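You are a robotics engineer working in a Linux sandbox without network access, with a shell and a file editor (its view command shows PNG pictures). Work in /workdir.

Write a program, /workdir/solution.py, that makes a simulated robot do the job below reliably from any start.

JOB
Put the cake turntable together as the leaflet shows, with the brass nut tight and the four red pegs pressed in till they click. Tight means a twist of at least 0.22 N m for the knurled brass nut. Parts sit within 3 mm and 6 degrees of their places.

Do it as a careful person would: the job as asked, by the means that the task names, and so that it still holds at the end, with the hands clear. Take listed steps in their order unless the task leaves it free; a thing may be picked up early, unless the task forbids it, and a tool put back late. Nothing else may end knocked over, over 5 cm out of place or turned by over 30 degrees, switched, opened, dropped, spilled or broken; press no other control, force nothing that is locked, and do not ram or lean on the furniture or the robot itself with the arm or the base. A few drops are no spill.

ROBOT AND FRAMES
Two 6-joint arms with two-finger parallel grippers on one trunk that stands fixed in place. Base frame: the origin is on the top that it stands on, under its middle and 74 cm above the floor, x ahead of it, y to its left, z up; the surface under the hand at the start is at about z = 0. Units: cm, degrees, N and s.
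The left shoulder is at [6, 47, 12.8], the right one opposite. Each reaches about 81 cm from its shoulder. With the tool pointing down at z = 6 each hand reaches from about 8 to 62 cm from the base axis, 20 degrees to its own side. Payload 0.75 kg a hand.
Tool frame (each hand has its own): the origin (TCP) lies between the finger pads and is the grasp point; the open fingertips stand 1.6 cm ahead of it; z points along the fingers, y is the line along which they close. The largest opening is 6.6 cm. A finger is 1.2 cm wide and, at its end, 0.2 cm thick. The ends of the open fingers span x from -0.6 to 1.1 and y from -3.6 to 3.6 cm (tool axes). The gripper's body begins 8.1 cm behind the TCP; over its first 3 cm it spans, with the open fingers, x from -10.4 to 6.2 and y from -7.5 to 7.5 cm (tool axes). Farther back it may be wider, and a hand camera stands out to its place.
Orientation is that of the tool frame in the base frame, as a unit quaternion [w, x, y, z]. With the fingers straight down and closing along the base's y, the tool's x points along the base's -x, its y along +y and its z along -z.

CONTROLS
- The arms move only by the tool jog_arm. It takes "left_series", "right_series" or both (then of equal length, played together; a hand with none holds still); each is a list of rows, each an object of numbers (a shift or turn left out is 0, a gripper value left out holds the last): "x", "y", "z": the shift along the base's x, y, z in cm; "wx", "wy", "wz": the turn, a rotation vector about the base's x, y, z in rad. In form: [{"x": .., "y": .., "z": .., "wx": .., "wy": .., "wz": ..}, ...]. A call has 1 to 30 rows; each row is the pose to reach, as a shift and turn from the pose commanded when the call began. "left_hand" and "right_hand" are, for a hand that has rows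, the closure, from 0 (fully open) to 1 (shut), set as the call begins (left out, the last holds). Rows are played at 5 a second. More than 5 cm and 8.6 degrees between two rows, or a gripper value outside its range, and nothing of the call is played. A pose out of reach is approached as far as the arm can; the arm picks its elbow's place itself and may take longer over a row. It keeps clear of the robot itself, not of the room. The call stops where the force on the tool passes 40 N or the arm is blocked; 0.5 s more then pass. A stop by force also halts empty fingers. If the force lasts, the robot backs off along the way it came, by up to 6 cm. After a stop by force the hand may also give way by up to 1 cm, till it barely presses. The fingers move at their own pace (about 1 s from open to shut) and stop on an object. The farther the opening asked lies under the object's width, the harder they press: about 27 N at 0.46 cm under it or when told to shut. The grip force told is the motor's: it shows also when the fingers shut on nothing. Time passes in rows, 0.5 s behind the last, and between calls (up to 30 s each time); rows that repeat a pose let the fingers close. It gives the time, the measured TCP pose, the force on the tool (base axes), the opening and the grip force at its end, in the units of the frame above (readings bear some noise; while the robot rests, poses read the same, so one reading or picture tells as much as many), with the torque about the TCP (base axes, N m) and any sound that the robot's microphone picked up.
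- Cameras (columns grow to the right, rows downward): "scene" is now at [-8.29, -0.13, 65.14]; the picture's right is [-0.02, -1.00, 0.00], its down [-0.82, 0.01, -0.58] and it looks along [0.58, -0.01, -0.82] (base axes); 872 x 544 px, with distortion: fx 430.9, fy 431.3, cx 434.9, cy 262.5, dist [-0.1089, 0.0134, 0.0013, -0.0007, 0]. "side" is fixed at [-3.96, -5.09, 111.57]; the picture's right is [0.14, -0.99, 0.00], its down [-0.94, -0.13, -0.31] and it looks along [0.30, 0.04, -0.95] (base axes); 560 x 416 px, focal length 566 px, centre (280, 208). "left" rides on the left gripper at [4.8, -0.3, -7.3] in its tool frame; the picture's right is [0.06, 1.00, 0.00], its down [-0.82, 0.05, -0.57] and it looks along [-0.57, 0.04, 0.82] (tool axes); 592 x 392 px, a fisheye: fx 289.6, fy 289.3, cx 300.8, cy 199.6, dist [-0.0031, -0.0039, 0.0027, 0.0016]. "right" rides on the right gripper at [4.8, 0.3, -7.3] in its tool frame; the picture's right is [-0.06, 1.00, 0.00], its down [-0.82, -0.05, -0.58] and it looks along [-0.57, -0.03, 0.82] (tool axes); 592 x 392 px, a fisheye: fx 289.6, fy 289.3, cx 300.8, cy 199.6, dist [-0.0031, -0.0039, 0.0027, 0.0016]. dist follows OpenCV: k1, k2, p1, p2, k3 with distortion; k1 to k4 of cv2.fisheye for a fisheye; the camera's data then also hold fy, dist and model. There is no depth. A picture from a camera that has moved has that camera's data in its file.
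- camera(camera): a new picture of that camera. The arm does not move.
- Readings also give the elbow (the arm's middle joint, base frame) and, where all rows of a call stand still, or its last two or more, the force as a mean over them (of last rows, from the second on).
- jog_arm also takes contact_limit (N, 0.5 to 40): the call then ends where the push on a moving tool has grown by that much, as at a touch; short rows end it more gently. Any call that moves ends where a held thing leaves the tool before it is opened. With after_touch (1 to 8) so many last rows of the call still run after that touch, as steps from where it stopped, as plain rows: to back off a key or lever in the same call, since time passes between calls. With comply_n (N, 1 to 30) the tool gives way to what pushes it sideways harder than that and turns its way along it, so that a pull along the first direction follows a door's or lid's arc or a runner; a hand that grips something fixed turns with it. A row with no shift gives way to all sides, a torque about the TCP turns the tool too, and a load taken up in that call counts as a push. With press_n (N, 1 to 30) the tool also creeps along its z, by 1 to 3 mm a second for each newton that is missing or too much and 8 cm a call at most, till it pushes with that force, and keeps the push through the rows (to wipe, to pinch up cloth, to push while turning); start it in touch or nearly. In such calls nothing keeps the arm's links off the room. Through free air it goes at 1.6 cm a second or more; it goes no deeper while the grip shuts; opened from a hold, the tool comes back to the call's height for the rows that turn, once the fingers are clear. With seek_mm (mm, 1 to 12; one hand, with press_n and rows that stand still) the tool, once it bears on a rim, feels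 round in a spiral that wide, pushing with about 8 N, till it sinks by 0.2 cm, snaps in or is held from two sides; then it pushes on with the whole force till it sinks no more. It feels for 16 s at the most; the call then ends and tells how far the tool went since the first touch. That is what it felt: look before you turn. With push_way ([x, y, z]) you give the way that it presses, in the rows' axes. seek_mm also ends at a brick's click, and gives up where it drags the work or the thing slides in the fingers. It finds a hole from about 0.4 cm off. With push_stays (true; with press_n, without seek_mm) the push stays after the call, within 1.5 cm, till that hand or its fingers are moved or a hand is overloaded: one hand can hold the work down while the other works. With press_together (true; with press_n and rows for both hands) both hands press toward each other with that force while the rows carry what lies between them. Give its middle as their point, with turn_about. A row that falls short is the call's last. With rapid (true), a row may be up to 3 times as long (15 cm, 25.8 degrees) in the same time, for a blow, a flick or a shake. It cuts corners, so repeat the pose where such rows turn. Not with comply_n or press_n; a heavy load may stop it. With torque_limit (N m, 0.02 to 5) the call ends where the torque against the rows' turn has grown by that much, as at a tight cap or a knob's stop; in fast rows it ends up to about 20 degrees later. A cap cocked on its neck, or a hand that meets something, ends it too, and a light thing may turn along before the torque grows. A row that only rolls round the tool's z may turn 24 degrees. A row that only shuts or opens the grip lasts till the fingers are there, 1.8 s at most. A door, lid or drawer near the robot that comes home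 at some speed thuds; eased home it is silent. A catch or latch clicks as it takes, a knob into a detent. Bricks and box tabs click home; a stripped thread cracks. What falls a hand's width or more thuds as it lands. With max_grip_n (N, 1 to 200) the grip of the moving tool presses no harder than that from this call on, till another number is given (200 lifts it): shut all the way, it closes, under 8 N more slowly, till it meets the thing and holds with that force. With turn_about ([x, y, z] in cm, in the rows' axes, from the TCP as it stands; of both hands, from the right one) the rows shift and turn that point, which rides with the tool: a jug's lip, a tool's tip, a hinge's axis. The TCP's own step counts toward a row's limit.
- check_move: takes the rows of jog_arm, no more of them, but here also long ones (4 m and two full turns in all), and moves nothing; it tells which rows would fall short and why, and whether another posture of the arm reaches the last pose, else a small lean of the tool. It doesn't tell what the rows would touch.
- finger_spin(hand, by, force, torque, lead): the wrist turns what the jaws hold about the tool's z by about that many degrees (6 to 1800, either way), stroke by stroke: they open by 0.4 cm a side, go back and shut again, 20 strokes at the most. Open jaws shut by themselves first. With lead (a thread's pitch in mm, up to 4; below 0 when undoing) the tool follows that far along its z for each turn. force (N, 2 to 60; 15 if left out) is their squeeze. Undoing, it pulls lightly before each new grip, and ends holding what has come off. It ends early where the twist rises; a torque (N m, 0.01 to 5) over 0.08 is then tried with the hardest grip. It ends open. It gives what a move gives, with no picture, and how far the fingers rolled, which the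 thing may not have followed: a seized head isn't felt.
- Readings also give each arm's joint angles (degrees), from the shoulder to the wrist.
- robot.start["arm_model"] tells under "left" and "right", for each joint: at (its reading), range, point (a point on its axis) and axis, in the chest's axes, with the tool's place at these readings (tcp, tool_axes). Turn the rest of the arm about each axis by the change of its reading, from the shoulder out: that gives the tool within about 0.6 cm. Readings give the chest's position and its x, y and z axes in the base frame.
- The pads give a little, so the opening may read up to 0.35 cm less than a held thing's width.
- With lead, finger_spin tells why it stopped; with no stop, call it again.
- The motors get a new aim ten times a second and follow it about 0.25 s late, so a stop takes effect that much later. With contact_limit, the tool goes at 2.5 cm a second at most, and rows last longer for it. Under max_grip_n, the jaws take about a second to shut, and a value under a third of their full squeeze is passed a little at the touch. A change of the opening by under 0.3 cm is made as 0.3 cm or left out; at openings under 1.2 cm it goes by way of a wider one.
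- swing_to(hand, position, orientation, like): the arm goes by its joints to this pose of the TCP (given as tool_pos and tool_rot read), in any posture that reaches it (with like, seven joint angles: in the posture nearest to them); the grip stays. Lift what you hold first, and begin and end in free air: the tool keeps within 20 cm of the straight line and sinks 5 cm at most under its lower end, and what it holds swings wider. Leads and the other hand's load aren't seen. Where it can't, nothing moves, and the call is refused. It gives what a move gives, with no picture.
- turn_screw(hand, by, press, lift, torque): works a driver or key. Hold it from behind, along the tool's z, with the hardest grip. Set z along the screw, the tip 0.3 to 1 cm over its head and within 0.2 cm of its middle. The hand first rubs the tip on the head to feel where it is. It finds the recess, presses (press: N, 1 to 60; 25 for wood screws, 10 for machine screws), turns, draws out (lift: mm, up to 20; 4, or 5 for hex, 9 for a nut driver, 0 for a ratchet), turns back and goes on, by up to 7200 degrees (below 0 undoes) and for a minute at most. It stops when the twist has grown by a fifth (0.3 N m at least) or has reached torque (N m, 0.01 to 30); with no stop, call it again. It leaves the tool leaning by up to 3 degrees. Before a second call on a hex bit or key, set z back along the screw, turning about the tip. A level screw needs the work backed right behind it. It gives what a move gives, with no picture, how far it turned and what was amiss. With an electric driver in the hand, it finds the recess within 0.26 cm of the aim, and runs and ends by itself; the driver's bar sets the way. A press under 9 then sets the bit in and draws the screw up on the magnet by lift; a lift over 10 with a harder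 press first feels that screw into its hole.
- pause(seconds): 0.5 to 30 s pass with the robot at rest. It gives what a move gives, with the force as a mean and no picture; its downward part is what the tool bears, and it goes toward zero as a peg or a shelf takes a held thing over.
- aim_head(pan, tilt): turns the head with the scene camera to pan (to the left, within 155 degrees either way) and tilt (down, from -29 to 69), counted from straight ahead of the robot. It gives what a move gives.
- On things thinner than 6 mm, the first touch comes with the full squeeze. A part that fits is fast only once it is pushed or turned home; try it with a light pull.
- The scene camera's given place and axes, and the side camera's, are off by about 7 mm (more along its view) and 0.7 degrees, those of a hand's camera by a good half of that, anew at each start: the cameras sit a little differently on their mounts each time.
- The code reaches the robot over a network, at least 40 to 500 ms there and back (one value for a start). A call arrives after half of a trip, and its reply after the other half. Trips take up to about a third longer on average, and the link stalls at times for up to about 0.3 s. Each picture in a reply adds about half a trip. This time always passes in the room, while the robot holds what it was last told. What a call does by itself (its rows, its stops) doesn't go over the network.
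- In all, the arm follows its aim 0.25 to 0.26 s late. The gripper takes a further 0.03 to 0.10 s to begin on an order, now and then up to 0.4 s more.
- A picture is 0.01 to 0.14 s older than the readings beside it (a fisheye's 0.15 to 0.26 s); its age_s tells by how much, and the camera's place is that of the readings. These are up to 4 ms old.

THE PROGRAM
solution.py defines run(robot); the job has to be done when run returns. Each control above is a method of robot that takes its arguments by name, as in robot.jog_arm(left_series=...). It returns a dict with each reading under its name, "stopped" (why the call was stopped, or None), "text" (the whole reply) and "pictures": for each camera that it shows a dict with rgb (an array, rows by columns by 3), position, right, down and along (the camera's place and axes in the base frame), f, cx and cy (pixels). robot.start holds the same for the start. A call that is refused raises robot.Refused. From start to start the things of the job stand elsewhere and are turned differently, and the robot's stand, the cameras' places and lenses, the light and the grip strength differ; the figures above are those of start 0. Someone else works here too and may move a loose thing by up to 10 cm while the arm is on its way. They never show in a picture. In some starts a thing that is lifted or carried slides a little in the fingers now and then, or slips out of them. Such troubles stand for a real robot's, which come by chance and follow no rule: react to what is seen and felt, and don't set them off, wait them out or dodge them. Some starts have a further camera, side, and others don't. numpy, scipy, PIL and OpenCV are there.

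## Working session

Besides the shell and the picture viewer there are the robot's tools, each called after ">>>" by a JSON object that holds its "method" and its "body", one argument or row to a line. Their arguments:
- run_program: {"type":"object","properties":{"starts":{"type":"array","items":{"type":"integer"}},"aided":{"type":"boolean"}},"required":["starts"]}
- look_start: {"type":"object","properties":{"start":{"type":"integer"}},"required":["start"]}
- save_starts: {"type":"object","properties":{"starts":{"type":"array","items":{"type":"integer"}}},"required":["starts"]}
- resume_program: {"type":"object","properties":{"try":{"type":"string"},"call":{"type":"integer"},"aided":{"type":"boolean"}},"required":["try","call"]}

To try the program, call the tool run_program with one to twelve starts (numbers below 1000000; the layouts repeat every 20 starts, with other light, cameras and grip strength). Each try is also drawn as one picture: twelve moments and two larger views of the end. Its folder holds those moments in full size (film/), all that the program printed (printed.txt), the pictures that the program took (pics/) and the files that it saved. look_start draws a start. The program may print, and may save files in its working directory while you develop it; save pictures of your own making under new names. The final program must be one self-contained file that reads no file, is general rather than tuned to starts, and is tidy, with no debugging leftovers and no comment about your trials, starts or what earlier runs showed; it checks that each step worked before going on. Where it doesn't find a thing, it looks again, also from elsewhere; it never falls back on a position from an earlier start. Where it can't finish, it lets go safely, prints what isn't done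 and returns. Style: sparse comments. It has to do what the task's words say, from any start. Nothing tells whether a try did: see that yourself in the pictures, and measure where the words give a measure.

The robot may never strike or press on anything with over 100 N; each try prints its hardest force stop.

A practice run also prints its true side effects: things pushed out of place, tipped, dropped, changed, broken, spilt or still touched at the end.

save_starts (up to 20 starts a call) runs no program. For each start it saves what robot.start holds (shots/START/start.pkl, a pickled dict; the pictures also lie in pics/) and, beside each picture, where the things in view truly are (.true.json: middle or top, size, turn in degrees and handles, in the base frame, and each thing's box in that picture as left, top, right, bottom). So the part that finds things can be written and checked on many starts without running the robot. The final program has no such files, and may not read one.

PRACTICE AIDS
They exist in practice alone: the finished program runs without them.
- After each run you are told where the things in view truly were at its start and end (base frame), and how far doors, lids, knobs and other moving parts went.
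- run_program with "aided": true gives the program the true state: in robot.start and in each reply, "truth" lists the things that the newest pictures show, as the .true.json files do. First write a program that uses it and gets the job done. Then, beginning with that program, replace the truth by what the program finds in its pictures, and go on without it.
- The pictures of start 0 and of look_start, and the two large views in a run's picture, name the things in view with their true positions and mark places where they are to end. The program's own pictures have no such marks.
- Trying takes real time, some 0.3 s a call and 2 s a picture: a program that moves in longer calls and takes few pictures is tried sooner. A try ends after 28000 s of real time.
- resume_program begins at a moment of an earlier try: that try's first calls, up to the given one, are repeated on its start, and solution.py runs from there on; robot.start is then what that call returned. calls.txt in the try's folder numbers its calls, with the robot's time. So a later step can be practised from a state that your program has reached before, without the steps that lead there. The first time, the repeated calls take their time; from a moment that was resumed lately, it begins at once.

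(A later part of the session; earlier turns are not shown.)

>>> {"method": "run_program", "body": {
  "starts": [156,170,171,172,173,174,175,176,177,178,179,180],
  "aided": false
}}

```text
start 156: the program ran to its end; ended at 819 s after 499 calls; force stops 0; side effects: none; picture: runs/041_start156/film.png
truly, at the start (base frame, cm): turntable base middle [37.2, 3.0, 5.7], turned -90.0 degrees; roller middle [20.0, -4.0, 3.5], turned 0.0 degrees; roller middle [20.0, -8.7, 3.5], turned 0.0 degrees; roller middle [20.0, -13.4, 3.5], turned 0.0 degrees; roller middle [20.0, -18.1, 3.5], turned 0.0 degrees; roller middle [20.0, -22.8, 3.5], turned 0.0 degrees; roller middle [20.0, -27.5, 3.5], turned 0.0 degrees; roller middle [20.0, -32.2, 3.5], turned 0.0 degrees; roller middle [20.0, -36.9, 3.5], turned 0.0 degrees; roller cover middle [37.4, -27.0, 2.1], turned -80.0 degrees; steel spindle middle [19.2, 17.8, 3.7], turned -90.0 degrees; turntable platter middle [36.4, 33.0, 2.7], turned -90.0 degrees; knurled brass nut middle [20.4, 8.5, 2.0], turned -90.0 degrees; stop peg middle [19.2, 36.2, 3.4], turned -90.0 degrees; stop peg middle [19.2, 31.6, 3.4], turned -90.0 degrees; stop peg middle [19.2, 27.0, 3.4], turned -90.0 degrees
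truly, at the end (base frame, cm): turntable base middle [37.0, 3.0, 5.7], turned -91.0 degrees; roller middle [42.3, 8.1, 7.1], turned 44.0 degrees; roller middle [37.2, 10.4, 7.1], turned 89.0 degrees; roller middle [44.4, 2.8, 7.1], turned -1.0 degrees; roller middle [32.0, 8.3, 7.1], turned -46.0 degrees; roller middle [31.7, -2.1, 7.1], turned 44.0 degrees; roller middle [42.1, -2.3, 7.1], turned -46.0 degrees; roller middle [36.8, -4.3, 7.1], turned -91.0 degrees; roller middle [29.6, 3.2, 7.1], turned -1.0 degrees; roller cover middle [37.0, 3.1, 8.1], turned -47.0 degrees; steel spindle middle [37.0, 3.1, 9.3], turned -98.0 degrees; turntable platter middle [36.9, 3.2, 9.9], turned -89.0 degrees; knurled brass nut middle [37.0, 3.0, 9.4], turned -85.0 degrees; stop peg middle [41.5, 7.9, 11.6], turned -84.0 degrees; stop peg middle [32.2, 7.8, 11.6], turned -95.0 degrees; stop peg middle [32.3, -1.5, 11.6], turned -96.0 degrees
[448] TROUBLE the peg did not go in
[466] TROUBLE the peg did not go in
[482] TROUBLE the peg did not go in
The turntable is assembled.

start 170: the program ran to its end; ended at 958 s after 552 calls; force stops 0; side effects: none; picture: runs/041_start170/film.png
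truly, at the start (base frame, cm): turntable base middle [42.2, 3.0, 5.7], turned -90.0 degrees; roller middle [25.0, -4.0, 3.5], turned 0.0 degrees; roller middle [25.0, -8.7, 3.5], turned 0.0 degrees; roller middle [25.0, -13.4, 3.5], turned 0.0 degrees; roller middle [25.0, -18.1, 3.5], turned 0.0 degrees; roller middle [25.0, -22.8, 3.5], turned 0.0 degrees; roller middle [25.0, -27.5, 3.5], turned 0.0 degrees; roller middle [25.0, -32.2, 3.5], turned 0.0 degrees; roller middle [25.0, -36.9, 3.5], turned 0.0 degrees; roller cover middle [42.4, -27.0, 2.1], turned -80.0 degrees; steel spindle middle [24.2, 17.8, 3.7], turned -90.0 degrees; turntable platter middle [41.4, 33.0, 2.7], turned -90.0 degrees; knurled brass nut middle [25.4, 8.5, 2.0], turned -90.0 degrees; stop peg middle [24.2, 36.2, 3.4], turned -90.0 degrees; stop peg middle [24.2, 31.6, 3.4], turned -90.0 degrees; stop peg middle [24.2, 27.0, 3.4], turned -90.0 degrees
truly, at the end (base frame, cm): turntable base middle [39.1, 6.1, 5.7], turned -86.0 degrees; roller middle [44.0, 11.7, 7.1], turned 50.0 degrees; roller middle [38.7, 13.3, 7.1], turned 94.0 degrees; roller middle [46.4, 6.6, 7.1], turned 4.0 degrees; roller middle [33.7, 10.8, 7.1], turned -41.0 degrees; roller middle [34.5, 0.6, 7.1], turned 49.0 degrees; roller middle [44.7, 1.3, 7.1], turned -41.0 degrees; roller middle [39.7, -1.3, 7.1], turned -86.0 degrees; roller middle [31.9, 5.6, 7.1], turned 4.0 degrees; roller cover middle [39.2, 6.1, 8.1], turned -41.0 degrees; steel spindle middle [39.1, 6.1, 9.3], turned -98.0 degrees; turntable platter middle [39.2, 6.2, 9.9], turned -84.0 degrees; knurled brass nut middle [39.1, 6.1, 9.4], turned -125.0 degrees; stop peg middle [43.3, 11.3, 11.6], turned -87.0 degrees; stop peg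 middle [34.0, 10.4, 11.6], turned -93.0 degrees; stop peg middle [35.0, 1.1, 11.6], turned -98.0 degrees
[130] TROUBLE the roller did not go in
[318] TROUBLE the nut did not go in
The turntable is assembled.

start 171: the program ran to its end; ended at 793 s after 494 calls; force stops 0; side effects: none; picture: runs/041_start171/film.png
truly, at the start (base frame, cm): turntable base middle [42.4, 0.3, 5.7], turned -90.0 degrees; roller middle [25.0, -4.0, 3.5], turned 0.0 degrees; roller middle [25.0, -8.7, 3.5], turned 0.0 degrees; roller middle [25.0, -13.4, 3.5], turned 0.0 degrees; roller middle [25.0, -18.1, 3.5], turned 0.0 degrees; roller middle [25.0, -22.8, 3.5], turned 0.0 degrees; roller middle [25.0, -27.5, 3.5], turned 0.0 degrees; roller middle [25.0, -32.2, 3.5], turned 0.0 degrees; roller middle [25.0, -36.9, 3.5], turned 0.0 degrees; roller cover middle [42.4, -27.0, 2.1], turned -80.0 degrees; steel spindle middle [24.2, 17.8, 3.7], turned -90.0 degrees; turntable platter middle [41.4, 33.0, 2.7], turned -90.0 degrees; knurled brass nut middle [25.4, 8.5, 2.0], turned -90.0 degrees; stop peg middle [24.2, 36.2, 3.4], turned -90.0 degrees; stop peg middle [24.2, 31.6, 3.4], turned -90.0 degrees; stop peg middle [24.2, 27.0, 3.4], turned -90.0 degrees
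truly, at the end (base frame, cm): turntable base middle [39.2, 4.5, 5.7], turned -84.0 degrees; roller middle [43.8, 10.2, 7.1], turned 51.0 degrees; roller middle [38.4, 11.7, 7.1], turned 96.0 degrees; roller middle [46.3, 5.3, 7.1], turned 6.0 degrees; roller middle [33.5, 9.0, 7.1], turned -38.0 degrees; roller middle [34.6, -1.2, 7.1], turned 51.0 degrees; roller middle [44.9, -0.1, 7.1], turned -39.0 degrees; roller middle [40.0, -2.9, 7.1], turned -84.0 degrees; roller middle [31.8, 3.7, 7.1], turned 6.0 degrees; roller cover middle [39.1, 4.5, 8.1], turned -40.0 degrees; steel spindle middle [39.2, 4.5, 9.3], turned -96.0 degrees; turntable platter middle [39.1, 4.5, 9.9], turned -79.0 degrees; knurled brass nut middle [39.2, 4.5, 9.4], turned -136.0 degrees; stop peg middle [42.8, 9.9, 11.6], turned -89.0 degrees; stop peg middle [33.7, 8.1, 11.6], turned -99.0 degrees; stop peg middle [35.4, -1.0, 11.7], turned -104.0 degrees
[382] TROUBLE the peg did not go in
[473] TROUBLE the peg did not go in
The turntable is assembled.

start 172: the program ran to its end; ended at 1248 s after 988 calls; force stops 0; side effects: none; picture: runs/041_start172/film.png
truly, at the start (base frame, cm): turntable base middle [40.7, 2.4, 5.7], turned -91.0 degrees; roller middle [23.3, -4.2, 3.5], turned -1.0 degrees; roller middle [23.2, -8.9, 3.5], turned -1.0 degrees; roller middle [23.1, -13.6, 3.5], turned -1.0 degrees; roller middle [23.0, -18.3, 3.5], turned -1.0 degrees; roller middle [22.9, -23.0, 3.5], turned -1.0 degrees; roller middle [22.8, -27.7, 3.5], turned -1.0 degrees; roller middle [22.7, -32.4, 3.5], turned -1.0 degrees; roller middle [22.6, -37.1, 3.5], turned -1.0 degrees; roller cover middle [40.2, -27.6, 2.1], turned -81.0 degrees; steel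 spindle middle [23.0, 17.6, 3.7], turned -91.0 degrees; turntable platter middle [40.5, 32.4, 2.7], turned -91.0 degrees; knurled brass nut middle [24.0, 8.3, 2.0], turned -91.0 degrees; stop peg middle [23.4, 36.0, 3.4], turned -91.0 degrees; stop peg middle [23.3, 31.4, 3.4], turned -91.0 degrees; stop peg middle [23.2, 26.8, 3.4], turned -91.0 degrees
truly, at the end (base frame, cm): turntable base middle [39.0, 4.9, 5.7], turned -85.0 degrees; roller middle [43.7, 10.5, 7.1], turned 50.0 degrees; roller middle [38.4, 12.1, 7.1], turned 95.0 degrees; roller middle [46.2, 5.5, 7.1], turned 5.0 degrees; roller middle [33.5, 9.6, 7.1], turned -40.0 degrees; roller middle [34.3, -0.5, 7.1], turned 50.0 degrees; roller middle [44.6, 0.1, 7.1], turned -40.0 degrees; roller middle [39.6, -2.4, 7.1], turned -86.0 degrees; roller middle [31.6, 4.4, 7.1], turned 5.0 degrees; roller cover middle [38.9, 5.0, 8.1], turned -41.0 degrees; steel spindle middle [39.0, 4.9, 9.3], turned -91.0 degrees; turntable platter middle [38.9, 5.0, 9.9], turned -80.0 degrees; knurled brass nut middle [39.0, 4.9, 9.4], turned -121.0 degrees; stop peg middle [42.6, 10.4, 11.6], turned -83.0 degrees; stop peg middle [33.4, 8.7, 11.7], turned -97.0 degrees; stop peg middle [35.1, -0.4, 11.7], turned -103.0 degrees
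[134] TROUBLE the roller did not go in
[484] TROUBLE the platter did not go in
[503] TROUBLE the platter is not seated
[606] TROUBLE the platter did not go in
[628] TROUBLE the platter is not seated
[740] TROUBLE the platter did not go in
[856] TROUBLE the peg did not go in
[943] TROUBLE the peg did not go in
[971] TROUBLE the peg did not go in
The turntable is assembled.

start 173: the program ran to its end; ended at 749 s after 530 calls; force stops 0; side effects: none; picture: runs/041_start173/film.png
truly, at the start (base frame, cm): turntable base middle [40.5, 2.7, 5.7], turned -90.0 degrees; roller middle [23.3, -4.4, 3.5], turned 0.0 degrees; roller middle [23.3, -9.1, 3.5], turned 0.0 degrees; roller middle [23.3, -13.8, 3.5], turned 0.0 degrees; roller middle [23.3, -18.5, 3.5], turned 0.0 degrees; roller middle [23.3, -23.2, 3.5], turned 0.0 degrees; roller middle [23.3, -27.9, 3.5], turned 0.0 degrees; roller middle [23.4, -32.6, 3.5], turned 0.0 degrees; roller middle [23.4, -37.3, 3.5], turned 0.0 degrees; roller cover middle [40.7, -27.3, 2.1], turned -80.0 degrees; steel spindle middle [22.4, 17.5, 3.7], turned -90.0 degrees; turntable platter middle [39.6, 32.7, 2.7], turned -90.0 degrees; knurled brass nut middle [23.6, 8.2, 2.0], turned -90.0 degrees; stop peg middle [22.3, 35.9, 3.4], turned -90.0 degrees; stop peg middle [22.4, 31.3, 3.4], turned -90.0 degrees; stop peg middle [22.4, 26.7, 3.4], turned -90.0 degrees
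truly, at the end (base frame, cm): turntable base middle [38.9, 4.6, 5.7], turned -86.0 degrees; roller middle [43.7, 10.1, 7.1], turned 49.0 degrees; roller middle [38.5, 11.9, 7.1], turned 94.0 degrees; roller middle [46.3, 5.2, 7.1], turned 4.0 degrees; roller middle [34.1, -0.9, 7.1], turned 49.0 degrees; roller middle [33.4, 9.5, 7.1], turned -41.0 degrees; roller middle [44.5, -0.1, 7.1], turned -41.0 degrees; roller middle [39.4, -2.7, 7.1], turned -86.0 degrees; roller middle [31.6, 4.1, 7.1], turned 4.0 degrees; roller cover middle [39.0, 4.6, 8.1], turned -41.0 degrees; steel spindle middle [38.9, 4.6, 9.3], turned -92.0 degrees; turntable platter middle [39.0, 4.7, 9.9], turned -83.0 degrees; knurled brass nut middle [38.9, 4.6, 9.4], turned -120.0 degrees; stop peg middle [43.1, 9.9, 11.7], turned -87.0 degrees; stop peg middle [33.8, 8.8, 11.6], turned -94.0 degrees; stop peg middle [35.0, -0.5, 11.7], turned -99.0 degrees
The turntable is assembled.

start 174: the program ran to its end; ended at 690 s after 478 calls; force stops 0; side effects: none; picture: runs/041_start174/film.png
truly, at the start (base frame, cm): turntable base middle [41.8, 2.6, 5.7], turned -91.0 degrees; roller middle [24.5, -4.2, 3.5], turned -1.0 degrees; roller middle [24.5, -8.9, 3.5], turned -1.0 degrees; roller middle [24.4, -13.6, 3.5], turned -1.0 degrees; roller middle [24.4, -18.3, 3.5], turned -1.0 degrees; roller middle [24.3, -23.0, 3.5], turned -1.0 degrees; roller middle [24.3, -27.7, 3.5], turned -1.0 degrees; roller middle [24.2, -32.4, 3.5], turned -1.0 degrees; roller middle [24.2, -37.1, 3.5], turned -1.0 degrees; roller cover middle [41.7, -27.4, 2.1], turned -81.0 degrees; steel spindle middle [24.0, 17.6, 3.7], turned -91.0 degrees; turntable platter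 middle [41.4, 32.6, 2.7], turned -91.0 degrees; knurled brass nut middle [25.1, 8.3, 2.0], turned -91.0 degrees; stop peg middle [24.2, 36.0, 3.4], turned -91.0 degrees; stop peg middle [24.1, 31.4, 3.4], turned -91.0 degrees; stop peg middle [24.1, 26.8, 3.4], turned -91.0 degrees
truly, at the end (base frame, cm): turntable base middle [40.0, 5.6, 5.7], turned -82.0 degrees; roller middle [44.3, 11.3, 7.1], turned 53.0 degrees; roller middle [39.0, 12.8, 7.1], turned 98.0 degrees; roller middle [47.3, 6.6, 7.1], turned 8.0 degrees; roller middle [34.1, 10.0, 7.1], turned -37.0 degrees; roller middle [35.5, -0.3, 7.1], turned 53.0 degrees; roller middle [45.8, 1.2, 7.1], turned -37.0 degrees; roller middle [41.0, -1.7, 7.1], turned -82.0 degrees; roller middle [32.7, 4.6, 7.1], turned 8.0 degrees; roller cover middle [39.9, 5.7, 8.1], turned -38.0 degrees; steel spindle middle [39.9, 5.6, 9.3], turned -94.0 degrees; turntable platter middle [40.0, 5.6, 9.9], turned -76.0 degrees; knurled brass nut middle [40.0, 5.6, 9.4], turned -118.0 degrees; stop peg middle [43.4, 11.3, 11.6], turned -84.0 degrees; stop peg middle [34.4, 9.0, 11.6], turned -94.0 degrees; stop peg middle [36.6, 0.0, 11.6], turned -97.0 degrees
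The turntable is assembled.

start 175: the program ran to its end; ended at 650 s after 471 calls; force stops 0; side effects: none; picture: runs/041_start175/film.png
truly, at the start (base frame, cm): turntable base middle [40.7, 1.4, 5.7], turned -92.0 degrees; roller middle [23.2, -4.9, 3.5], turned -2.0 degrees; roller middle [23.1, -9.6, 3.5], turned -2.0 degrees; roller middle [22.9, -14.3, 3.5], turned -2.0 degrees; roller middle [22.7, -19.0, 3.5], turned -2.0 degrees; roller middle [22.5, -23.7, 3.5], turned -2.0 degrees; roller middle [22.3, -28.4, 3.5], turned -2.0 degrees; roller middle [22.1, -33.1, 3.5], turned -2.0 degrees; roller middle [22.0, -37.8, 3.5], turned -2.0 degrees; roller cover middle [39.7, -28.6, 2.1], turned -82.0 degrees; steel spindle middle [23.3, 16.9, 3.7], turned -92.0 degrees; turntable platter middle [41.1, 31.4, 2.7], turned -92.0 degrees; knurled brass nut middle [24.1, 7.6, 2.0], turned -92.0 degrees; stop peg middle [24.0, 35.3, 3.4], turned -92.0 degrees; stop peg middle [23.8, 30.7, 3.4], turned -92.0 degrees; stop peg middle [23.7, 26.1, 3.4], turned -92.0 degrees
truly, at the end (base frame, cm): turntable base middle [38.5, 4.6, 5.7], turned -86.0 degrees; roller middle [43.2, 10.2, 7.1], turned 49.0 degrees; roller middle [38.0, 11.8, 7.1], turned 95.0 degrees; roller middle [45.7, 5.2, 7.1], turned 4.0 degrees; roller middle [33.0, 9.3, 7.1], turned -41.0 degrees; roller middle [33.6, -0.9, 7.1], turned 49.0 degrees; roller middle [44.0, -0.2, 7.1], turned -42.0 degrees; roller middle [39.0, -2.6, 7.1], turned -86.0 degrees; roller middle [31.2, 4.1, 7.1], turned 4.0 degrees; roller cover middle [38.4, 4.6, 8.1], turned -43.0 degrees; steel spindle middle [38.5, 4.6, 9.3], turned -92.0 degrees; turntable platter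 middle [38.4, 4.7, 9.9], turned -79.0 degrees; knurled brass nut middle [38.5, 4.6, 9.4], turned 64.0 degrees; stop peg middle [42.1, 10.2, 11.6], turned -85.0 degrees; stop peg middle [32.9, 8.3, 11.6], turned -98.0 degrees; stop peg middle [34.7, -0.8, 11.6], turned -101.0 degrees
[404] TROUBLE the peg did not go in
The turntable is assembled.

start 176: the program ran to its end; ended at 679 s after 429 calls; force stops 0; side effects: none; picture: runs/041_start176/film.png
truly, at the start (base frame, cm): turntable base middle [37.2, 3.0, 5.7], turned -90.0 degrees; roller middle [20.0, -4.0, 3.5], turned 0.0 degrees; roller middle [20.0, -8.7, 3.5], turned 0.0 degrees; roller middle [20.0, -13.4, 3.5], turned 0.0 degrees; roller middle [20.0, -18.1, 3.5], turned 0.0 degrees; roller middle [20.0, -22.8, 3.5], turned 0.0 degrees; roller middle [20.0, -27.5, 3.5], turned 0.0 degrees; roller middle [20.0, -32.2, 3.5], turned 0.0 degrees; roller middle [20.0, -36.9, 3.5], turned 0.0 degrees; roller cover middle [37.4, -27.0, 2.1], turned -80.0 degrees; steel spindle middle [19.2, 17.8, 3.7], turned -90.0 degrees; turntable platter middle [36.4, 33.0, 2.7], turned -90.0 degrees; knurled brass nut middle [20.4, 8.5, 2.0], turned -90.0 degrees; stop peg middle [19.2, 36.2, 3.4], turned -90.0 degrees; stop peg middle [19.2, 31.6, 3.4], turned -90.0 degrees; stop peg middle [19.2, 27.0, 3.4], turned -90.0 degrees
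truly, at the end (base frame, cm): turntable base middle [36.6, 3.0, 5.7], turned -94.0 degrees; roller middle [42.1, 7.8, 7.1], turned 41.0 degrees; roller middle [37.0, 10.2, 7.1], turned 86.0 degrees; roller middle [43.8, 2.6, 7.1], turned -4.0 degrees; roller middle [31.8, 8.6, 7.1], turned -49.0 degrees; roller middle [31.0, -1.8, 7.1], turned 41.0 degrees; roller middle [41.4, -2.5, 7.1], turned -49.0 degrees; roller middle [36.1, -4.3, 7.1], turned -94.0 degrees; roller middle [29.2, 3.6, 7.1], turned -4.0 degrees; roller cover middle [36.5, 3.0, 8.1], turned -48.0 degrees; steel spindle middle [36.6, 3.0, 9.3], turned -89.0 degrees; turntable platter middle [36.6, 3.1, 9.9], turned -87.0 degrees; knurled brass nut middle [36.6, 3.0, 9.4], turned -87.0 degrees; stop peg middle [41.0, 8.0, 11.7], turned -78.0 degrees; stop peg middle [31.7, 7.6, 11.6], turned -90.0 degrees; stop peg middle [32.2, -1.7, 11.6], turned -95.0 degrees
The turntable is assembled.

start 177: the program ran to its end; ended at 669 s after 425 calls; force stops 0; side effects: none; picture: runs/041_start177/film.png
truly, at the start (base frame, cm): turntable base middle [37.2, 3.0, 5.7], turned -90.0 degrees; roller middle [20.0, -4.0, 3.5], turned 0.0 degrees; roller middle [20.0, -8.7, 3.5], turned 0.0 degrees; roller middle [20.0, -13.4, 3.5], turned 0.0 degrees; roller middle [20.0, -18.1, 3.5], turned 0.0 degrees; roller middle [20.0, -22.8, 3.5], turned 0.0 degrees; roller middle [20.0, -27.5, 3.5], turned 0.0 degrees; roller middle [20.0, -32.2, 3.5], turned 0.0 degrees; roller middle [20.0, -36.9, 3.5], turned 0.0 degrees; roller cover middle [37.4, -27.0, 2.1], turned -80.0 degrees; steel spindle middle [19.2, 17.8, 3.7], turned -90.0 degrees; turntable platter middle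 [36.4, 33.0, 2.7], turned -90.0 degrees; knurled brass nut middle [20.4, 8.5, 2.0], turned -90.0 degrees; stop peg middle [19.2, 36.2, 3.4], turned -90.0 degrees; stop peg middle [19.2, 31.6, 3.4], turned -90.0 degrees; stop peg middle [19.2, 27.0, 3.4], turned -90.0 degrees
truly, at the end (base frame, cm): turntable base middle [36.1, 3.0, 5.7], turned -97.0 degrees; roller middle [41.8, 7.5, 7.1], turned 38.0 degrees; roller middle [37.0, 10.3, 7.1], turned 83.0 degrees; roller middle [43.3, 2.2, 7.1], turned -6.0 degrees; roller middle [31.6, 8.6, 7.1], turned -52.0 degrees; roller middle [30.3, -1.5, 7.1], turned 38.0 degrees; roller middle [40.6, -2.7, 7.1], turned -52.0 degrees; roller middle [35.2, -4.3, 7.1], turned -97.0 degrees; roller middle [28.9, 3.9, 7.1], turned -7.0 degrees; roller cover middle [36.0, 3.0, 8.1], turned -53.0 degrees; steel spindle middle [36.1, 3.0, 9.3], turned -86.0 degrees; turntable platter middle [36.1, 3.1, 9.9], turned -94.0 degrees; knurled brass nut middle [36.1, 3.0, 9.4], turned -91.0 degrees; stop peg middle [41.1, 7.4, 11.6], turned -82.0 degrees; stop peg middle [31.8, 8.1, 11.6], turned -90.0 degrees; stop peg middle [31.1, -1.2, 11.6], turned -96.0 degrees
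The turntable is assembled.

start 178: the program ran to its end; ended at 724 s after 452 calls; force stops 0; side effects: none; picture: runs/041_start178/film.png
truly, at the start (base frame, cm): turntable base middle [37.2, 3.0, 5.7], turned -90.0 degrees; roller middle [20.0, -4.0, 3.5], turned 0.0 degrees; roller middle [20.0, -8.7, 3.5], turned 0.0 degrees; roller middle [20.0, -13.4, 3.5], turned 0.0 degrees; roller middle [20.0, -18.1, 3.5], turned 0.0 degrees; roller middle [20.0, -22.8, 3.5], turned 0.0 degrees; roller middle [20.0, -27.5, 3.5], turned 0.0 degrees; roller middle [20.0, -32.2, 3.5], turned 0.0 degrees; roller middle [20.0, -36.9, 3.5], turned 0.0 degrees; roller cover middle [37.4, -27.0, 2.1], turned -80.0 degrees; steel spindle middle [19.2, 17.8, 3.7], turned -90.0 degrees; turntable platter middle [36.4, 33.0, 2.7], turned -90.0 degrees; knurled brass nut middle [20.4, 8.5, 2.0], turned -90.0 degrees; stop peg middle [19.2, 36.2, 3.4], turned -90.0 degrees; stop peg middle [19.2, 31.6, 3.4], turned -90.0 degrees; stop peg middle [19.2, 27.0, 3.4], turned -90.0 degrees
truly, at the end (base frame, cm): turntable base middle [36.4, 3.1, 5.7], turned -95.0 degrees; roller middle [41.9, 7.7, 7.1], turned 40.0 degrees; roller middle [37.0, 10.4, 7.1], turned 85.0 degrees; roller middle [43.8, 2.5, 7.1], turned -5.0 degrees; roller middle [31.8, 8.6, 7.1], turned -50.0 degrees; roller middle [30.8, -1.7, 7.1], turned 40.0 degrees; roller middle [41.2, -2.5, 7.1], turned -50.0 degrees; roller middle [35.8, -4.3, 7.1], turned -95.0 degrees; roller middle [29.1, 3.7, 7.1], turned -5.0 degrees; roller cover middle [36.4, 3.0, 8.1], turned -49.0 degrees; steel spindle middle [36.4, 3.1, 9.3], turned -89.0 degrees; turntable platter middle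 [36.4, 3.0, 9.9], turned -94.0 degrees; knurled brass nut middle [36.4, 3.1, 9.4], turned -106.0 degrees; stop peg middle [41.3, 7.4, 11.6], turned -83.0 degrees; stop peg middle [32.0, 8.0, 11.6], turned -93.0 degrees; stop peg middle [31.4, -1.3, 11.6], turned -100.0 degrees
The turntable is assembled.

start 179: the program ran to its end; ended at 741 s after 450 calls; force stops 0; side effects: none; picture: runs/041_start179/film.png
truly, at the start (base frame, cm): turntable base middle [37.2, 3.0, 5.7], turned -90.0 degrees; roller middle [20.0, -4.0, 3.5], turned 0.0 degrees; roller middle [20.0, -8.7, 3.5], turned 0.0 degrees; roller middle [20.0, -13.4, 3.5], turned 0.0 degrees; roller middle [20.0, -18.1, 3.5], turned 0.0 degrees; roller middle [20.0, -22.8, 3.5], turned 0.0 degrees; roller middle [20.0, -27.5, 3.5], turned 0.0 degrees; roller middle [20.0, -32.2, 3.5], turned 0.0 degrees; roller middle [20.0, -36.9, 3.5], turned 0.0 degrees; roller cover middle [37.4, -27.0, 2.1], turned -80.0 degrees; steel spindle middle [19.2, 17.8, 3.7], turned -90.0 degrees; turntable platter middle [36.4, 33.0, 2.7], turned -90.0 degrees; knurled brass nut middle [20.4, 8.5, 2.0], turned -90.0 degrees; stop peg middle [19.2, 36.2, 3.4], turned -90.0 degrees; stop peg middle [19.2, 31.6, 3.4], turned -90.0 degrees; stop peg middle [19.2, 27.0, 3.4], turned -90.0 degrees
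truly, at the end (base frame, cm): turntable base middle [37.2, 3.0, 5.7], turned -90.0 degrees; roller middle [42.4, 8.2, 7.1], turned 45.0 degrees; roller middle [37.2, 10.4, 7.1], turned 90.0 degrees; roller middle [44.4, 3.0, 7.1], turned -1.0 degrees; roller middle [32.0, 8.3, 7.1], turned -45.0 degrees; roller middle [32.0, -2.2, 7.1], turned 45.0 degrees; roller middle [42.4, -2.1, 7.1], turned -45.0 degrees; roller middle [37.2, -4.3, 7.1], turned -90.0 degrees; roller middle [29.8, 3.1, 7.1], turned 0.0 degrees; roller cover middle [37.2, 3.0, 8.1], turned -43.0 degrees; steel spindle middle [37.2, 3.1, 9.3], turned -85.0 degrees; turntable platter middle [37.1, 3.1, 9.9], turned -88.0 degrees; knurled brass nut middle [37.2, 3.0, 9.4], turned -86.0 degrees; stop peg middle [41.6, 8.0, 11.6], turned -82.0 degrees; stop peg middle [32.2, 7.6, 11.7], turned -91.0 degrees; stop peg middle [32.6, -1.7, 11.6], turned -95.0 degrees
The turntable is assembled.

start 180: the program ran to its end; ended at 813 s after 478 calls; force stops 0; side effects: none; picture: runs/041_start180/film.png
truly, at the start (base frame, cm): turntable base middle [39.5, -2.4, 5.7], turned -84.0 degrees; roller middle [24.0, -4.0, 3.5], turned 0.0 degrees; roller middle [24.1, -8.7, 3.5], turned 0.0 degrees; roller middle [24.1, -13.4, 3.5], turned 0.0 degrees; roller middle [24.1, -18.1, 3.5], turned 0.0 degrees; roller middle [24.2, -22.8, 3.5], turned 0.0 degrees; roller middle [24.2, -27.5, 3.5], turned 0.0 degrees; roller middle [24.2, -32.2, 3.5], turned 0.0 degrees; roller middle [24.3, -36.9, 3.5], turned 0.0 degrees; roller cover middle [41.6, -26.8, 2.1], turned -80.0 degrees; steel spindle middle [23.1, 17.8, 3.7], turned -90.0 degrees; turntable platter middle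 [40.1, 33.2, 2.7], turned -90.0 degrees; knurled brass nut middle [24.3, 8.5, 2.0], turned -90.0 degrees; stop peg middle [22.9, 36.2, 3.4], turned -90.0 degrees; stop peg middle [23.0, 31.6, 3.4], turned -90.0 degrees; stop peg middle [23.0, 27.0, 3.4], turned -90.0 degrees
truly, at the end (base frame, cm): turntable base middle [35.6, 2.4, 5.7], turned -90.0 degrees; roller middle [40.8, 7.6, 7.1], turned 46.0 degrees; roller middle [35.6, 9.7, 7.1], turned 90.0 degrees; roller middle [42.9, 2.4, 7.1], turned 0.0 degrees; roller middle [30.5, 7.5, 7.1], turned -45.0 degrees; roller middle [30.5, -2.9, 7.1], turned 45.0 degrees; roller middle [40.9, -2.8, 7.1], turned -45.0 degrees; roller middle [35.7, -5.0, 7.1], turned -90.0 degrees; roller middle [28.3, 2.3, 7.1], turned 0.0 degrees; roller cover middle [35.6, 2.3, 8.1], turned -46.0 degrees; steel spindle middle [35.7, 2.4, 9.3], turned -96.0 degrees; turntable platter middle [35.7, 2.5, 9.9], turned -88.0 degrees; knurled brass nut middle [35.6, 2.4, 9.4], turned -107.0 degrees; stop peg middle [40.2, 7.3, 11.6], turned -90.0 degrees; stop peg middle [30.9, 7.0, 11.6], turned -99.0 degrees; stop peg middle [31.2, -2.3, 11.6], turned -105.0 degrees
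The turntable is assembled.
```

```bash
cd /workdir && awk '/===== fit_spindle/{f=1} /===== fit_peg/{f=0} f' runs/041_start172/said.txt | cut -c1-170 | head -150
```

```text
[364 513s] ===== fit_spindle
[367 519s] left stand [22.81 27.3   3.01] rv[-0.  -0.2  0.6] 90 0.96 [ 0.   0.3 -0.8  2.8  2.3 -2.5]
[368 522s] miss [ 0.07 -0.11 -0.04 -0.12 -0.15 -0.  ]
[369 522s] left stand [22.91 27.32  3.06] rv[-0.2 -0.1  0.2] 111 0.93 [ 0.   0.4 -0.8  2.8  2.6 -2.4]
[370 523s] miss [-0.05  0.04  0.01 -0.05 -0.05 -0.32]
[371 523s] left stand [22.87 27.27  3.07] rv[0.  0.  1.1] 121 0.93 [ 0.   0.4 -0.8  2.8  2.5 -2.4]
[373 527s] width spindle 1.08 [-0.16  0.   -0.85] rv[ -67.1 -151.9    8.8]
[375 530s] held [-0.16  0.   -0.06 -0.57  0.84  0.16] 72 0.82 1.08
[375 530s] left cover [39.37  5.4   7.71] rv[0.1 0.1 5.8] 183 0.74 [ 0.   0.7 -1.2  2.8  2.  -2.4]
[375 530s] detail [0.02 0.04] 22 1.0
[375 530s] to go [-0.05 -0.11 -4.02]
[377 532s] held [-0.16  0.   -0.06 -0.49  0.89  0.13] 71 0.8 1.08
[377 532s] left cover [39.1   5.51  7.71] rv[-0.2  0.   5.7] 182 0.74 [ 0.   0.7 -1.1  2.9  2.1 -2.4]
[377 532s] detail [0.02 0.03] 23 0.96
[377 532s] to go [-0.27  0.04 -3.53]
[381 536s] settled [ 0.    0.02 -2.97]
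[382 538s] insert 2.43 2.01 [-0.13  0.01 -2.01] [ 8.6 -9.8  2.9]
[383 540s] inserted [-0.22  0.11 -0.28] [ 10.7 -11.6   5.6]
[387 544s] left cover [39.23  5.4   7.69] rv[ 0.2 -0.   6.2] 216 0.71 [ 0.   0.7 -1.2  2.9  2.  -2.5]
[387 544s] bore -0.02 [0.96 0.96 0.98] 60
[387 544s] [] []
[387 544s] ===== fit_platter
[388 548s] heading -85 2.5 7.7
[391 555s] left platter [40.85 33.69  4.02] rv[-0.2 -0.  -0.2] 140 0.96 [ 0.   0.4 -1.4  3.5  1.4 -2.6]
[392 557s] miss [-0.03  0.04 -0.21  0.01  0.45 -0.08]
[393 557s] left platter [40.95 33.71  3.99] rv[-0.1 -0.1 -0.2] 146 0.89 [ 0.   0.3 -1.4  3.6  1.3 -2.9]
[394 559s] miss [ 0.    0.04  0.    0.18  0.23 -0.08]
[395 559s] left platter [40.96 33.71  3.96] rv[-0.2 -0.  -0.3] 149 0.92 [ 0.   0.1 -1.2  3.6  1.3 -2.9]
[398 568s] width platter 0.79 [-0.   -0.73  8.43] rv[-81.9  -3.8  -4.4]
[400 571s] right cover [38.24  6.37  7.7 ] rv[-0.   0.3  5.9] 319 0.84 [-0.   0.8 -1.3  2.1  1.5 -1.7]
[402 576s] watched [-0.46 -0.46  8.91  4.34 -0.17  0.97] 144 0.73 0.92 []
[404 579s] watched [ 0.16 -0.07  6.15  3.25  0.34  0.69] 155 0.73 0.92 []
[407 581s] watched [0.1  0.01 5.13 3.69 0.54 0.04] 161 0.76 0.92 []
[409 583s] watched [-0.01  0.04  4.29  0.86  0.63 -0.22] 168 0.79 0.86 []
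[411 584s] watched [ 0.01  0.04  4.28 -0.08 -0.09 -0.25] 168 0.78 0.84 []
[414 588s] watched [ 0.15  0.19  4.35 -1.63 -0.38  0.36] 168 0.76 0.84 []
[416 589s] watched [ 0.11  0.19  4.32 -1.63 -0.38  0.34] 168 0.76 0.84 []
[419 592s] watched [-0.1   0.28  4.3   0.8   0.21 -0.38] 166 0.78 0.84 []
[421 593s] watched [-0.09  0.24  4.28  1.16 -0.23 -0.86] 167 0.78 0.84 []
[424 597s] watched [-0.33 -0.02  4.29 -0.01 -0.01 -1.22] 168 0.77 0.84 []
[426 598s] watched [-0.3  -0.    4.27 -0.16 -0.62 -1.23] 169 0.77 0.84 []
[429 601s] watched [-0.25 -0.2   4.24 -0.73 -0.08 -1.13] 172 0.8 0.84 []
[431 603s] watched [-0.24 -0.2   4.22 -0.95 -0.15 -0.98] 172 0.77 0.84 []
[436 608s] watched [ 0.03 -0.05  4.26 -2.39  0.04 -0.45] 167 0.77 0.84 []
[438 609s] watched [ 0.   -0.04  4.22 -2.23 -0.51 -0.14] 168 0.78 0.84 []
[443 615s] watched [0.03 0.12 4.29 1.89 0.45 1.3 ] 167 0.77 0.84 []
[445 616s] watched [0.25 0.11 4.29 2.01 0.34 1.73] 169 0.78 0.84 []
[448 620s] watched [0.17 0.38 4.39 2.   0.24 1.17] 166 0.78 0.84 []
[450 621s] watched [0.1  0.39 4.3  2.13 0.26 1.03] 168 0.79 0.84 []
[455 626s] watched [-0.02  0.48  4.33  2.62  0.34  1.74] 164 0.77 0.84 []
[457 627s] watched [0.04 0.44 4.32 2.77 0.12 1.93] 164 0.76 0.84 []
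[462 633s] watched [-0.22  0.21  4.28  0.56  0.28  2.56] 164 0.8 0.84 []
[464 634s] watched [-0.26  0.21  4.26 -1.05 -0.65  2.56] 170 0.76 0.79 []
[468 639s] watched [-0.28 -0.26  4.29  1.23  0.17  1.16] 170 0.76 0.88 []
[470 640s] watched [-0.26 -0.25  4.28 -1.03 -0.44  1.09] 171 0.76 0.84 []
[474 644s] watched [ 0.1  -0.27  4.09  0.26  0.03  1.62] 173 0.75 0.84 []
[476 646s] watched [ 0.1  -0.28  4.01  0.25  0.45  1.45] 173 0.76 0.84 []
[480 650s] watched [ 0.11 -0.12  4.34 -1.21 -0.4  -0.33] 169 0.78 0.84 []
[482 651s] watched [ 0.18 -0.13  4.27 -1.21 -0.64 -0.14] 171 0.8 0.84 []
[484 654s] TROUBLE the platter did not go in
[485 656s] ===== fit_platter
[488 661s] right cover [38.14  6.38  7.88] rv[-0.   0.   5.7] 321 0.82 [-0.   0.9 -1.2  2.2  1.4 -1.8]
[490 665s] watched [-0.22 -0.11  9.46  4.32  0.5   0.28] 145 0.72 0.92 []
[492 667s] watched [ 0.13 -0.03  6.04  3.45  0.68  0.19] 170 0.71 0.92 []
[495 670s] watched [-0.   -0.06  5.15  2.53  0.86 -0.3 ] 175 0.76 0.92 []
[497 672s] watched [-0.04  0.03  3.87  2.47  0.87 -0.2 ] 179 0.75 0.9 []
[503 684s] watched [-0.1   0.13  3.76 -5.19 -2.89 -0.16] 191 0.76 2.62 []
[503 684s] TROUBLE the platter is not seated
[503 684s] ===== fit_platter
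[503 684s] heading -85 1.15 0.71
[506 692s] left platter [39.68  5.9  12.77] rv[-6.1 -2.6  6.2] 152 0.93 [ 0.   0.1 -1.2  3.6  1.3 -2.9]
[507 694s] miss [ 0.03  0.11  0.07  0.02 -0.45 -0.03]
[508 694s] left platter [39.65  5.86 12.67] rv[-6.2 -2.4  5.8] 150 0.91 [ 0.   0.1 -1.2  3.6  1.3 -2.9]
[509 696s] miss [ 0.03 -0.07  0.01 -0.05  0.3  -0.21]
[510 696s] left platter [39.72  6.02 12.6 ] rv[-6.2 -2.4  5.7] 152 0.89 [ 0.   0.1 -1.2  3.6  1.3 -2.9]
[513 703s] width platter 0.97 [-0.   -0.73  8.43] rv[-82.    0.6   0.7]
[516 707s] right cover [38.3   6.23  7.22] rv[-0.4  0.3  6. ] 324 0.84 [-0.   0.7 -1.4  2.2  1.3 -1.8]
[518 712s] watched [-0.77 -0.79  9.46  5.98 -0.59  0.37] 145 0.7 0.97 []
[520 714s] watched [ 0.13 -0.02  6.23  5.24  0.19  0.29] 165 0.75 0.97 []
[523 716s] watched [ 0.03  0.1   5.08  4.94  0.74 -0.  ] 172 0.76 0.97 []
[525 719s] watched [-0.07  0.05  4.39  2.54  0.03 -0.65] 175 0.75 0.88 []
[527 720s] watched [-0.05  0.05  4.4   2.59 -0.5  -0.62] 175 0.76 0.88 []
[531 724s] watched [ 0.28  0.17  4.93 -0.98 -0.43 -0.84] 168 0.75 0.86 []
[533 726s] watched [ 0.27  0.21  4.93 -2.18 -0.8  -0.85] 168 0.76 0.84 []
[538 731s] watched [-0.25  0.21  4.94  1.02 -0.62 -2.83] 173 0.76 0.84 []
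[540 733s] watched [-0.3   0.24  4.91  0.62 -0.19 -3.05] 172 0.76 0.81 []
[545 738s] watched [-0.22 -0.01  4.79  2.21  0.48 -0.23] 173 0.74 0.84 []
[547 739s] watched [-0.17 -0.01  4.76  2.22  0.37 -0.03] 173 0.73 0.84 []
[552 744s] watched [-0.11 -0.11  4.36  0.06  1.09 -0.57] 176 0.79 0.86 []
[554 746s] watched [-0.13 -0.13  4.31 -0.15  0.52 -1.  ] 174 0.8 0.86 []
[557 749s] watched [-0.02 -0.15  4.41  2.54  0.14 -1.25] 174 0.83 0.86 []
[559 750s] watched [ 0.01 -0.14  4.42  2.61  0.11 -1.02] 173 0.78 0.86 []
[562 754s] watched [ 0.24  0.2   4.93 -1.75  0.11 -1.05] 167 0.75 0.81 []
[564 755s] watched [ 0.27  0.21  4.94 -2.46 -0.74 -0.82] 166 0.75 0.79 []
[568 759s] watched [-0.05  0.42  4.98  2.39 -0.34 -2.11] 170 0.78 0.84 []
[570 761s] watched [-0.12  0.42  4.95  1.62 -0.4  -2.63] 170 0.74 0.81 []
[575 766s] watched [-0.24  0.21  4.96 -0.79  0.26 -2.88] 165 0.76 0.84 []
[577 768s] watched [-0.31  0.31  4.97 -1.01 -0.31 -2.85] 164 0.74 0.84 []
[582 773s] watched [-0.46  0.09  4.94  1.88  0.01 -0.57] 173 0.73 0.84 []
[584 775s] watched [-0.47  0.11  4.94  0.58  0.02 -0.57] 172 0.76 0.79 []
[588 779s] watched [-0.33 -0.22  4.95  0.17  0.21  0.45] 172 0.77 0.86 []
[590 781s] watched [-0.35 -0.18  4.96 -2.2  -0.73  0.59] 172 0.74 0.79 []
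[595 786s] watched [ 0.03 -0.28  4.74  4.12  0.49  1.32] 172 0.75 0.86 []
[597 788s] watched [ 0.03 -0.23  4.56  3.68  0.67  1.3 ] 172 0.76 0.84 []
[602 793s] watched [-0.01 -0.1   4.38  1.95  0.25  1.48] 174 0.75 0.86 []
[604 794s] watched [ 0.09 -0.14  4.34  1.78  0.15  1.67] 173 0.8 0.86 []
[606 797s] TROUBLE the platter did not go in
[607 799s] ===== fit_platter
[610 804s] right cover [38.48  6.36  8.01] rv[ 0.2 -0.1  5.5] 320 0.83 [-0.   0.8 -1.2  2.2  1.3 -1.8]
[612 809s] watched [-0.42 -0.17  9.24  2.94  0.76 -1.35] 143 0.74 0.9 []
[614 811s] watched [-0.22 -0.11  6.    3.29 -0.3   0.69] 170 0.74 0.9 []
[617 813s] watched [-0.12  0.    5.07  3.26  0.76  1.43] 174 0.76 0.9 []
[620 815s] watched [-0.05 -0.02  4.98  3.32  0.44  1.65] 174 0.78 0.9 []
[622 818s] watched [ 0.14 -0.02  3.91  3.55  0.77  2.04] 178 0.74 0.92 []
[628 829s] watched [ 0.11  0.15  3.83 -4.02  3.56  2.21] 190 0.8 2.62 []
[628 829s] TROUBLE the platter is not seated
[628 829s] ===== fit_platter
[628 829s] heading -85 1.39 -1.27
[631 837s] left platter [40.21  5.98 12.73] rv[-4.3  3.8  8.6] 129 0.95 [ 0.   0.1 -1.2  3.6  1.3 -2.9]
[636 860s] miss [ 0.06  0.03  0.06 -0.23 -0.21 -0.27]
[637 860s] left platter [40.12  5.86 12.62] rv[-4.3  4.1  8. ] 151 0.92 [ 0.   0.1 -1.2  3.6  1.3 -2.9]
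[638 862s] miss [-0.13 -0.04 -0.09 -0.13  0.55 -0.1 ]
[639 862s] left platter [40.18  6.   12.6 ] rv[-4.5  4.1  7.8] 152 0.88 [ 0.   0.1 -1.2  3.6  1.3 -2.9]
[642 869s] width platter 0.77 [-0.   -0.73  8.43] rv[-82.    1.9   2.2]
[645 874s] right cover [38.37  6.29  7.25] rv[-0.3  0.1  5.8] 325 0.84 [-0.   0.6 -1.3  2.2  1.2 -1.8]
[647 879s] watched [-0.66 -0.2  10.19  1.88 -0.31  1.23] 139 0.76 0.88 []
[649 881s] watched [-0.03 -0.19  6.13  1.71 -0.44  1.13] 159 0.75 0.88 []
[652 883s] watched [0.02 0.04 5.01 2.16 0.23 0.89] 170 0.77 0.88 []
[654 886s] watched [-0.08  0.09  4.79 -3.51  0.25  0.34] 169 0.78 0.77 []
[656 887s] watched [-0.06  0.08  4.79 -3.84 -0.15  0.46] 170 0.76 0.77 []
[661 892s] watched [-0.03  0.09  4.89 -1.09 -0.71 -0.46] 172 0.74 0.77 []
[663 894s] watched [-0.13  0.05  4.45 -1.53 -0.43 -0.84] 174 0.76 0.77 []
[668 899s] watched [-0.08  0.07  4.24  0.29 -0.26 -0.06] 172 0.82 0.88 []
[670 901s] watched [-0.11  0.04  4.21  0.4  -0.63 -0.16] 172 0.77 0.88 []
[675 906s] watched [-0.19 -0.03  4.28  1.51 -0.23  1.61] 175 0.83 0.84 []
[677 908s] watched [-0.16 -0.02  4.17  0.8  -0.63  1.51] 175 0.78 0.81 []
[682 913s] watched [ 0.08 -0.19  4.98 -3.98 -0.26  0.43] 168 0.76 0.77 []
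[684 915s] watched [ 0.17 -0.15  5.   -4.99 -1.12  0.52] 169 0.78 0.77 []
[688 919s] watched [ 0.28 -0.17  4.98 -1.39 -1.06  0.07] 170 0.76 0.77 []
[690 921s] watched [ 0.29 -0.15  4.99 -3.1  -1.04 -0.14] 170 0.74 0.77 []
[695 926s] watched [ 0.43  0.15  4.99 -4.27 -0.38 -1.17] 161 0.77 0.77 []
[697 928s] watched [ 0.5   0.13  4.98 -5.04 -0.46 -1.32] 163 0.75 0.77 []
[702 933s] watched [ 0.1   0.28  4.97 -0.21 -0.8  -0.73] 170 0.76 0.79 []
[704 934s] watched [ 0.07  0.36  4.97 -0.86 -0.52 -0.87] 170 0.78 0.77 []
[709 940s] watched [-0.34  0.22  4.99 -3.31  0.11 -0.82] 166 0.78 0.77 []
[711 941s] watched [-0.32  0.22  4.97 -3.73 -0.38 -0.76] 170 0.76 0.77 []
[715 946s] watched [-0.47 -0.09  5.02  0.21 -0.72 -0.13] 171 0.81 0.79 []
[717 947s] watched [-0.55 -0.07  5.   -1.18 -0.87 -0.3 ] 172 0.74 0.77 []
[722 953s] watched [-0.15 -0.23  4.52 -1.72 -0.2   0.83] 173 0.77 0.79 []
[724 954s] watched [-0.16 -0.22  4.53 -1.86 -0.54  0.94] 173 0.77 0.79 []
```

```bash
cd /workdir && sed -n 1,60p src/c_shapes.py | cut -c1-200; awk '/===== fit_platter/{f=1} /===== fit_peg/{f=0} f' runs/041_start172/said.txt | cut -c1-170 | tail -22
```

```text
# Sizes in cm. A part's frame lies in its top face; a roller's in its middle, x along the axle.
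MAT = 1.4
BASE_TOP, BASE_RADIUS, POCKET_RING, POST = 7.4, 9.7, 7.37, 2.43
POST_RADIUS, POST_BORE = 1.4, .615
RACK_TOP, RACK_PITCH, AXLE_DEPTH = 3.8, 4.7, .3
STAND_TOP, STAND_PITCH = 3.05, 4.6
COVER_PLATE, HUB_RADIUS, HUB = .28, 2.58, 1.1
NUT_RADIUS, NUT_BORE, NUT = 2.22, 1.48, 1.2
PLATTER_RADIUS, PLATTER, SLAB, PEG_RING, PLATTER_TOP = 11.0, 2.6, .6, 6.66, 11.3
CIRCLES = (2.5, 5.0, 8.226, 10.036)
PEG_RADIUS, PEG_HEAD, PEG = .9, 1.45, 2.2
SPINDLE_RADIUS, SPINDLE, SPINDLE_TOP = .6, 3.8, 3.8
AXLE_ALONG_X = frame(rotation=turn(Y, 90))


def pocket_edges(cue):
    parts = [line((-.75, t * 1.806, 0), (.75, t * 1.806, 0), 4, t * Y, cue) for t in SIDES]
    parts += [line((s * 1.604, -.28, 0), (s * 1.604, .28, 0), 2, s * X, cue) for s in SIDES]
    for s, t in itertools.product(SIDES, SIDES):
        parts.append(line((s * .827, t * .45, 0), (s * .827, t * 1.75, 0), 3, s * X, cue))
        parts.append(line((s * .92, t * .333, 0), (s * 1.55, t * .333, 0), 2, t * Y, cue))
    return np.vstack(parts)


def pocket(k):
    return upright((0, 0, 0), 45 * k) @ frame((POCKET_RING, 0, -AXLE_DEPTH))


def rack_slot(k):
    return frame((0, (3.5 - k) * RACK_PITCH, -AXLE_DEPTH))


def stand_slot(k):
    """Slot 0 holds the spindle, slots 1 to 4 the pegs."""
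    return frame((0, (k - 2) * STAND_PITCH, PEG_HEAD if k else 2.55))


def peg_hole(k):
    return upright((0, 0, 0), 45 + 90 * k) @ frame((PEG_RING, 0, 0))


BASE_POCKETS = around(moved(pocket_edges(GREEN), frame((POCKET_RING, 0, 0))), 8)
RACK_POCKETS = np.vstack([moved(pocket_edges(WOOD), frame(rack_slot(k)[:3, 3] * Y)) for k in range(8)])
WINDOWS = around(np.vstack([line((POCKET_RING + s * .96, -1.7, 0), (POCKET_RING + s * .96, 1.7, 0), 5, s * X, DARK) for s in SIDES]
                           + [line((POCKET_RING - .8, t * 1.8, 0), (POCKET_RING + .8, t * 1.8, 0), 3, t * Y, DARK) for t in SIDES]), 8)


def clear_of_rollers(edges, eye, seats):
    for seat in seats:
        edges = unhidden(edges, eye, 1.66, -.76, .76, seat @ AXLE_ALONG_X)
    return edges


def facing(edges, eye):
    """Which of a top face's edges show the wall below them."""
    return ((eye - edges[:, :3]) * edges[:, 6:9]).sum(1) < 0


[760 996s] watched [-0.14  0.08  4.13  2.93  0.18  0.15] 178 0.76 0.84 []
[762 997s] watched [-0.04  0.08  3.98  3.23  0.33  0.32] 178 0.75 0.84 []
[767 1002s] watched [-0.15  0.17  3.97  3.32 -0.03  0.63] 179 0.77 0.84 []
[769 1004s] watched [-0.18  0.17  3.96  3.26  0.57  0.56] 179 0.76 0.84 []
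[773 1008s] watched [-0.23  0.04  3.96  0.52  0.85  1.67] 180 0.76 0.84 []
[775 1009s] watched [-0.24  0.05  3.93 -0.42  1.02  1.46] 180 0.77 0.84 []
[780 1015s] watched [-0.13 -0.15  4.39  1.68 -0.42  2.68] 179 0.77 0.81 []
[782 1016s] watched [-0.22 -0.15  4.18  2.1  -0.14  2.44] 180 0.79 0.81 []
[787 1021s] watched [ 0.19  0.08  3.97 -0.28  0.59  3.73] 179 0.79 0.81 []
[789 1023s] watched [ 0.16  0.08  3.97 -0.3  -0.29  3.68] 179 0.78 0.81 []
[793 1027s] watched [ 0.21  0.23  4.03 -1.48 -0.02  0.61] 180 0.77 0.81 []
[795 1028s] watched [ 0.25  0.23  4.   -1.25 -1.18  0.79] 179 0.75 0.81 []
[798 1031s] watched [-0.08  0.43  4.2   1.23  0.21  1.11] 179 0.76 0.84 []
[800 1033s] watched [-0.    0.41  4.    2.   -0.    1.4 ] 180 0.75 0.84 []
[804 1037s] watched [-0.22  0.29  4.07  1.78  0.22  1.93] 180 0.77 0.84 []
[806 1038s] watched [-0.31  0.29  4.05  1.93  0.17  1.82] 180 0.73 0.84 []
[811 1043s] watched [-0.51  0.12  3.96 -0.58  0.6   2.38] 180 0.77 0.84 []
[813 1044s] watched [-0.46  0.12  3.95 -0.78 -0.24  2.41] 180 0.77 0.84 []
[818 1050s] watched [-0.23 -0.24  4.38  1.08 -0.05  0.43] 180 0.76 0.81 []
[820 1051s] watched [-0.39 -0.22  4.04  1.81  0.23  0.2 ] 180 0.77 0.81 []
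[825 1057s] watched [-0.01 -0.38  3.83  0.51  0.29 -0.27] 181 0.77 0.84 []
[831 1069s] watched [-0.17 -0.19  3.16 -0.04  0.02  2.18] 189 0.85 2.64 []
```

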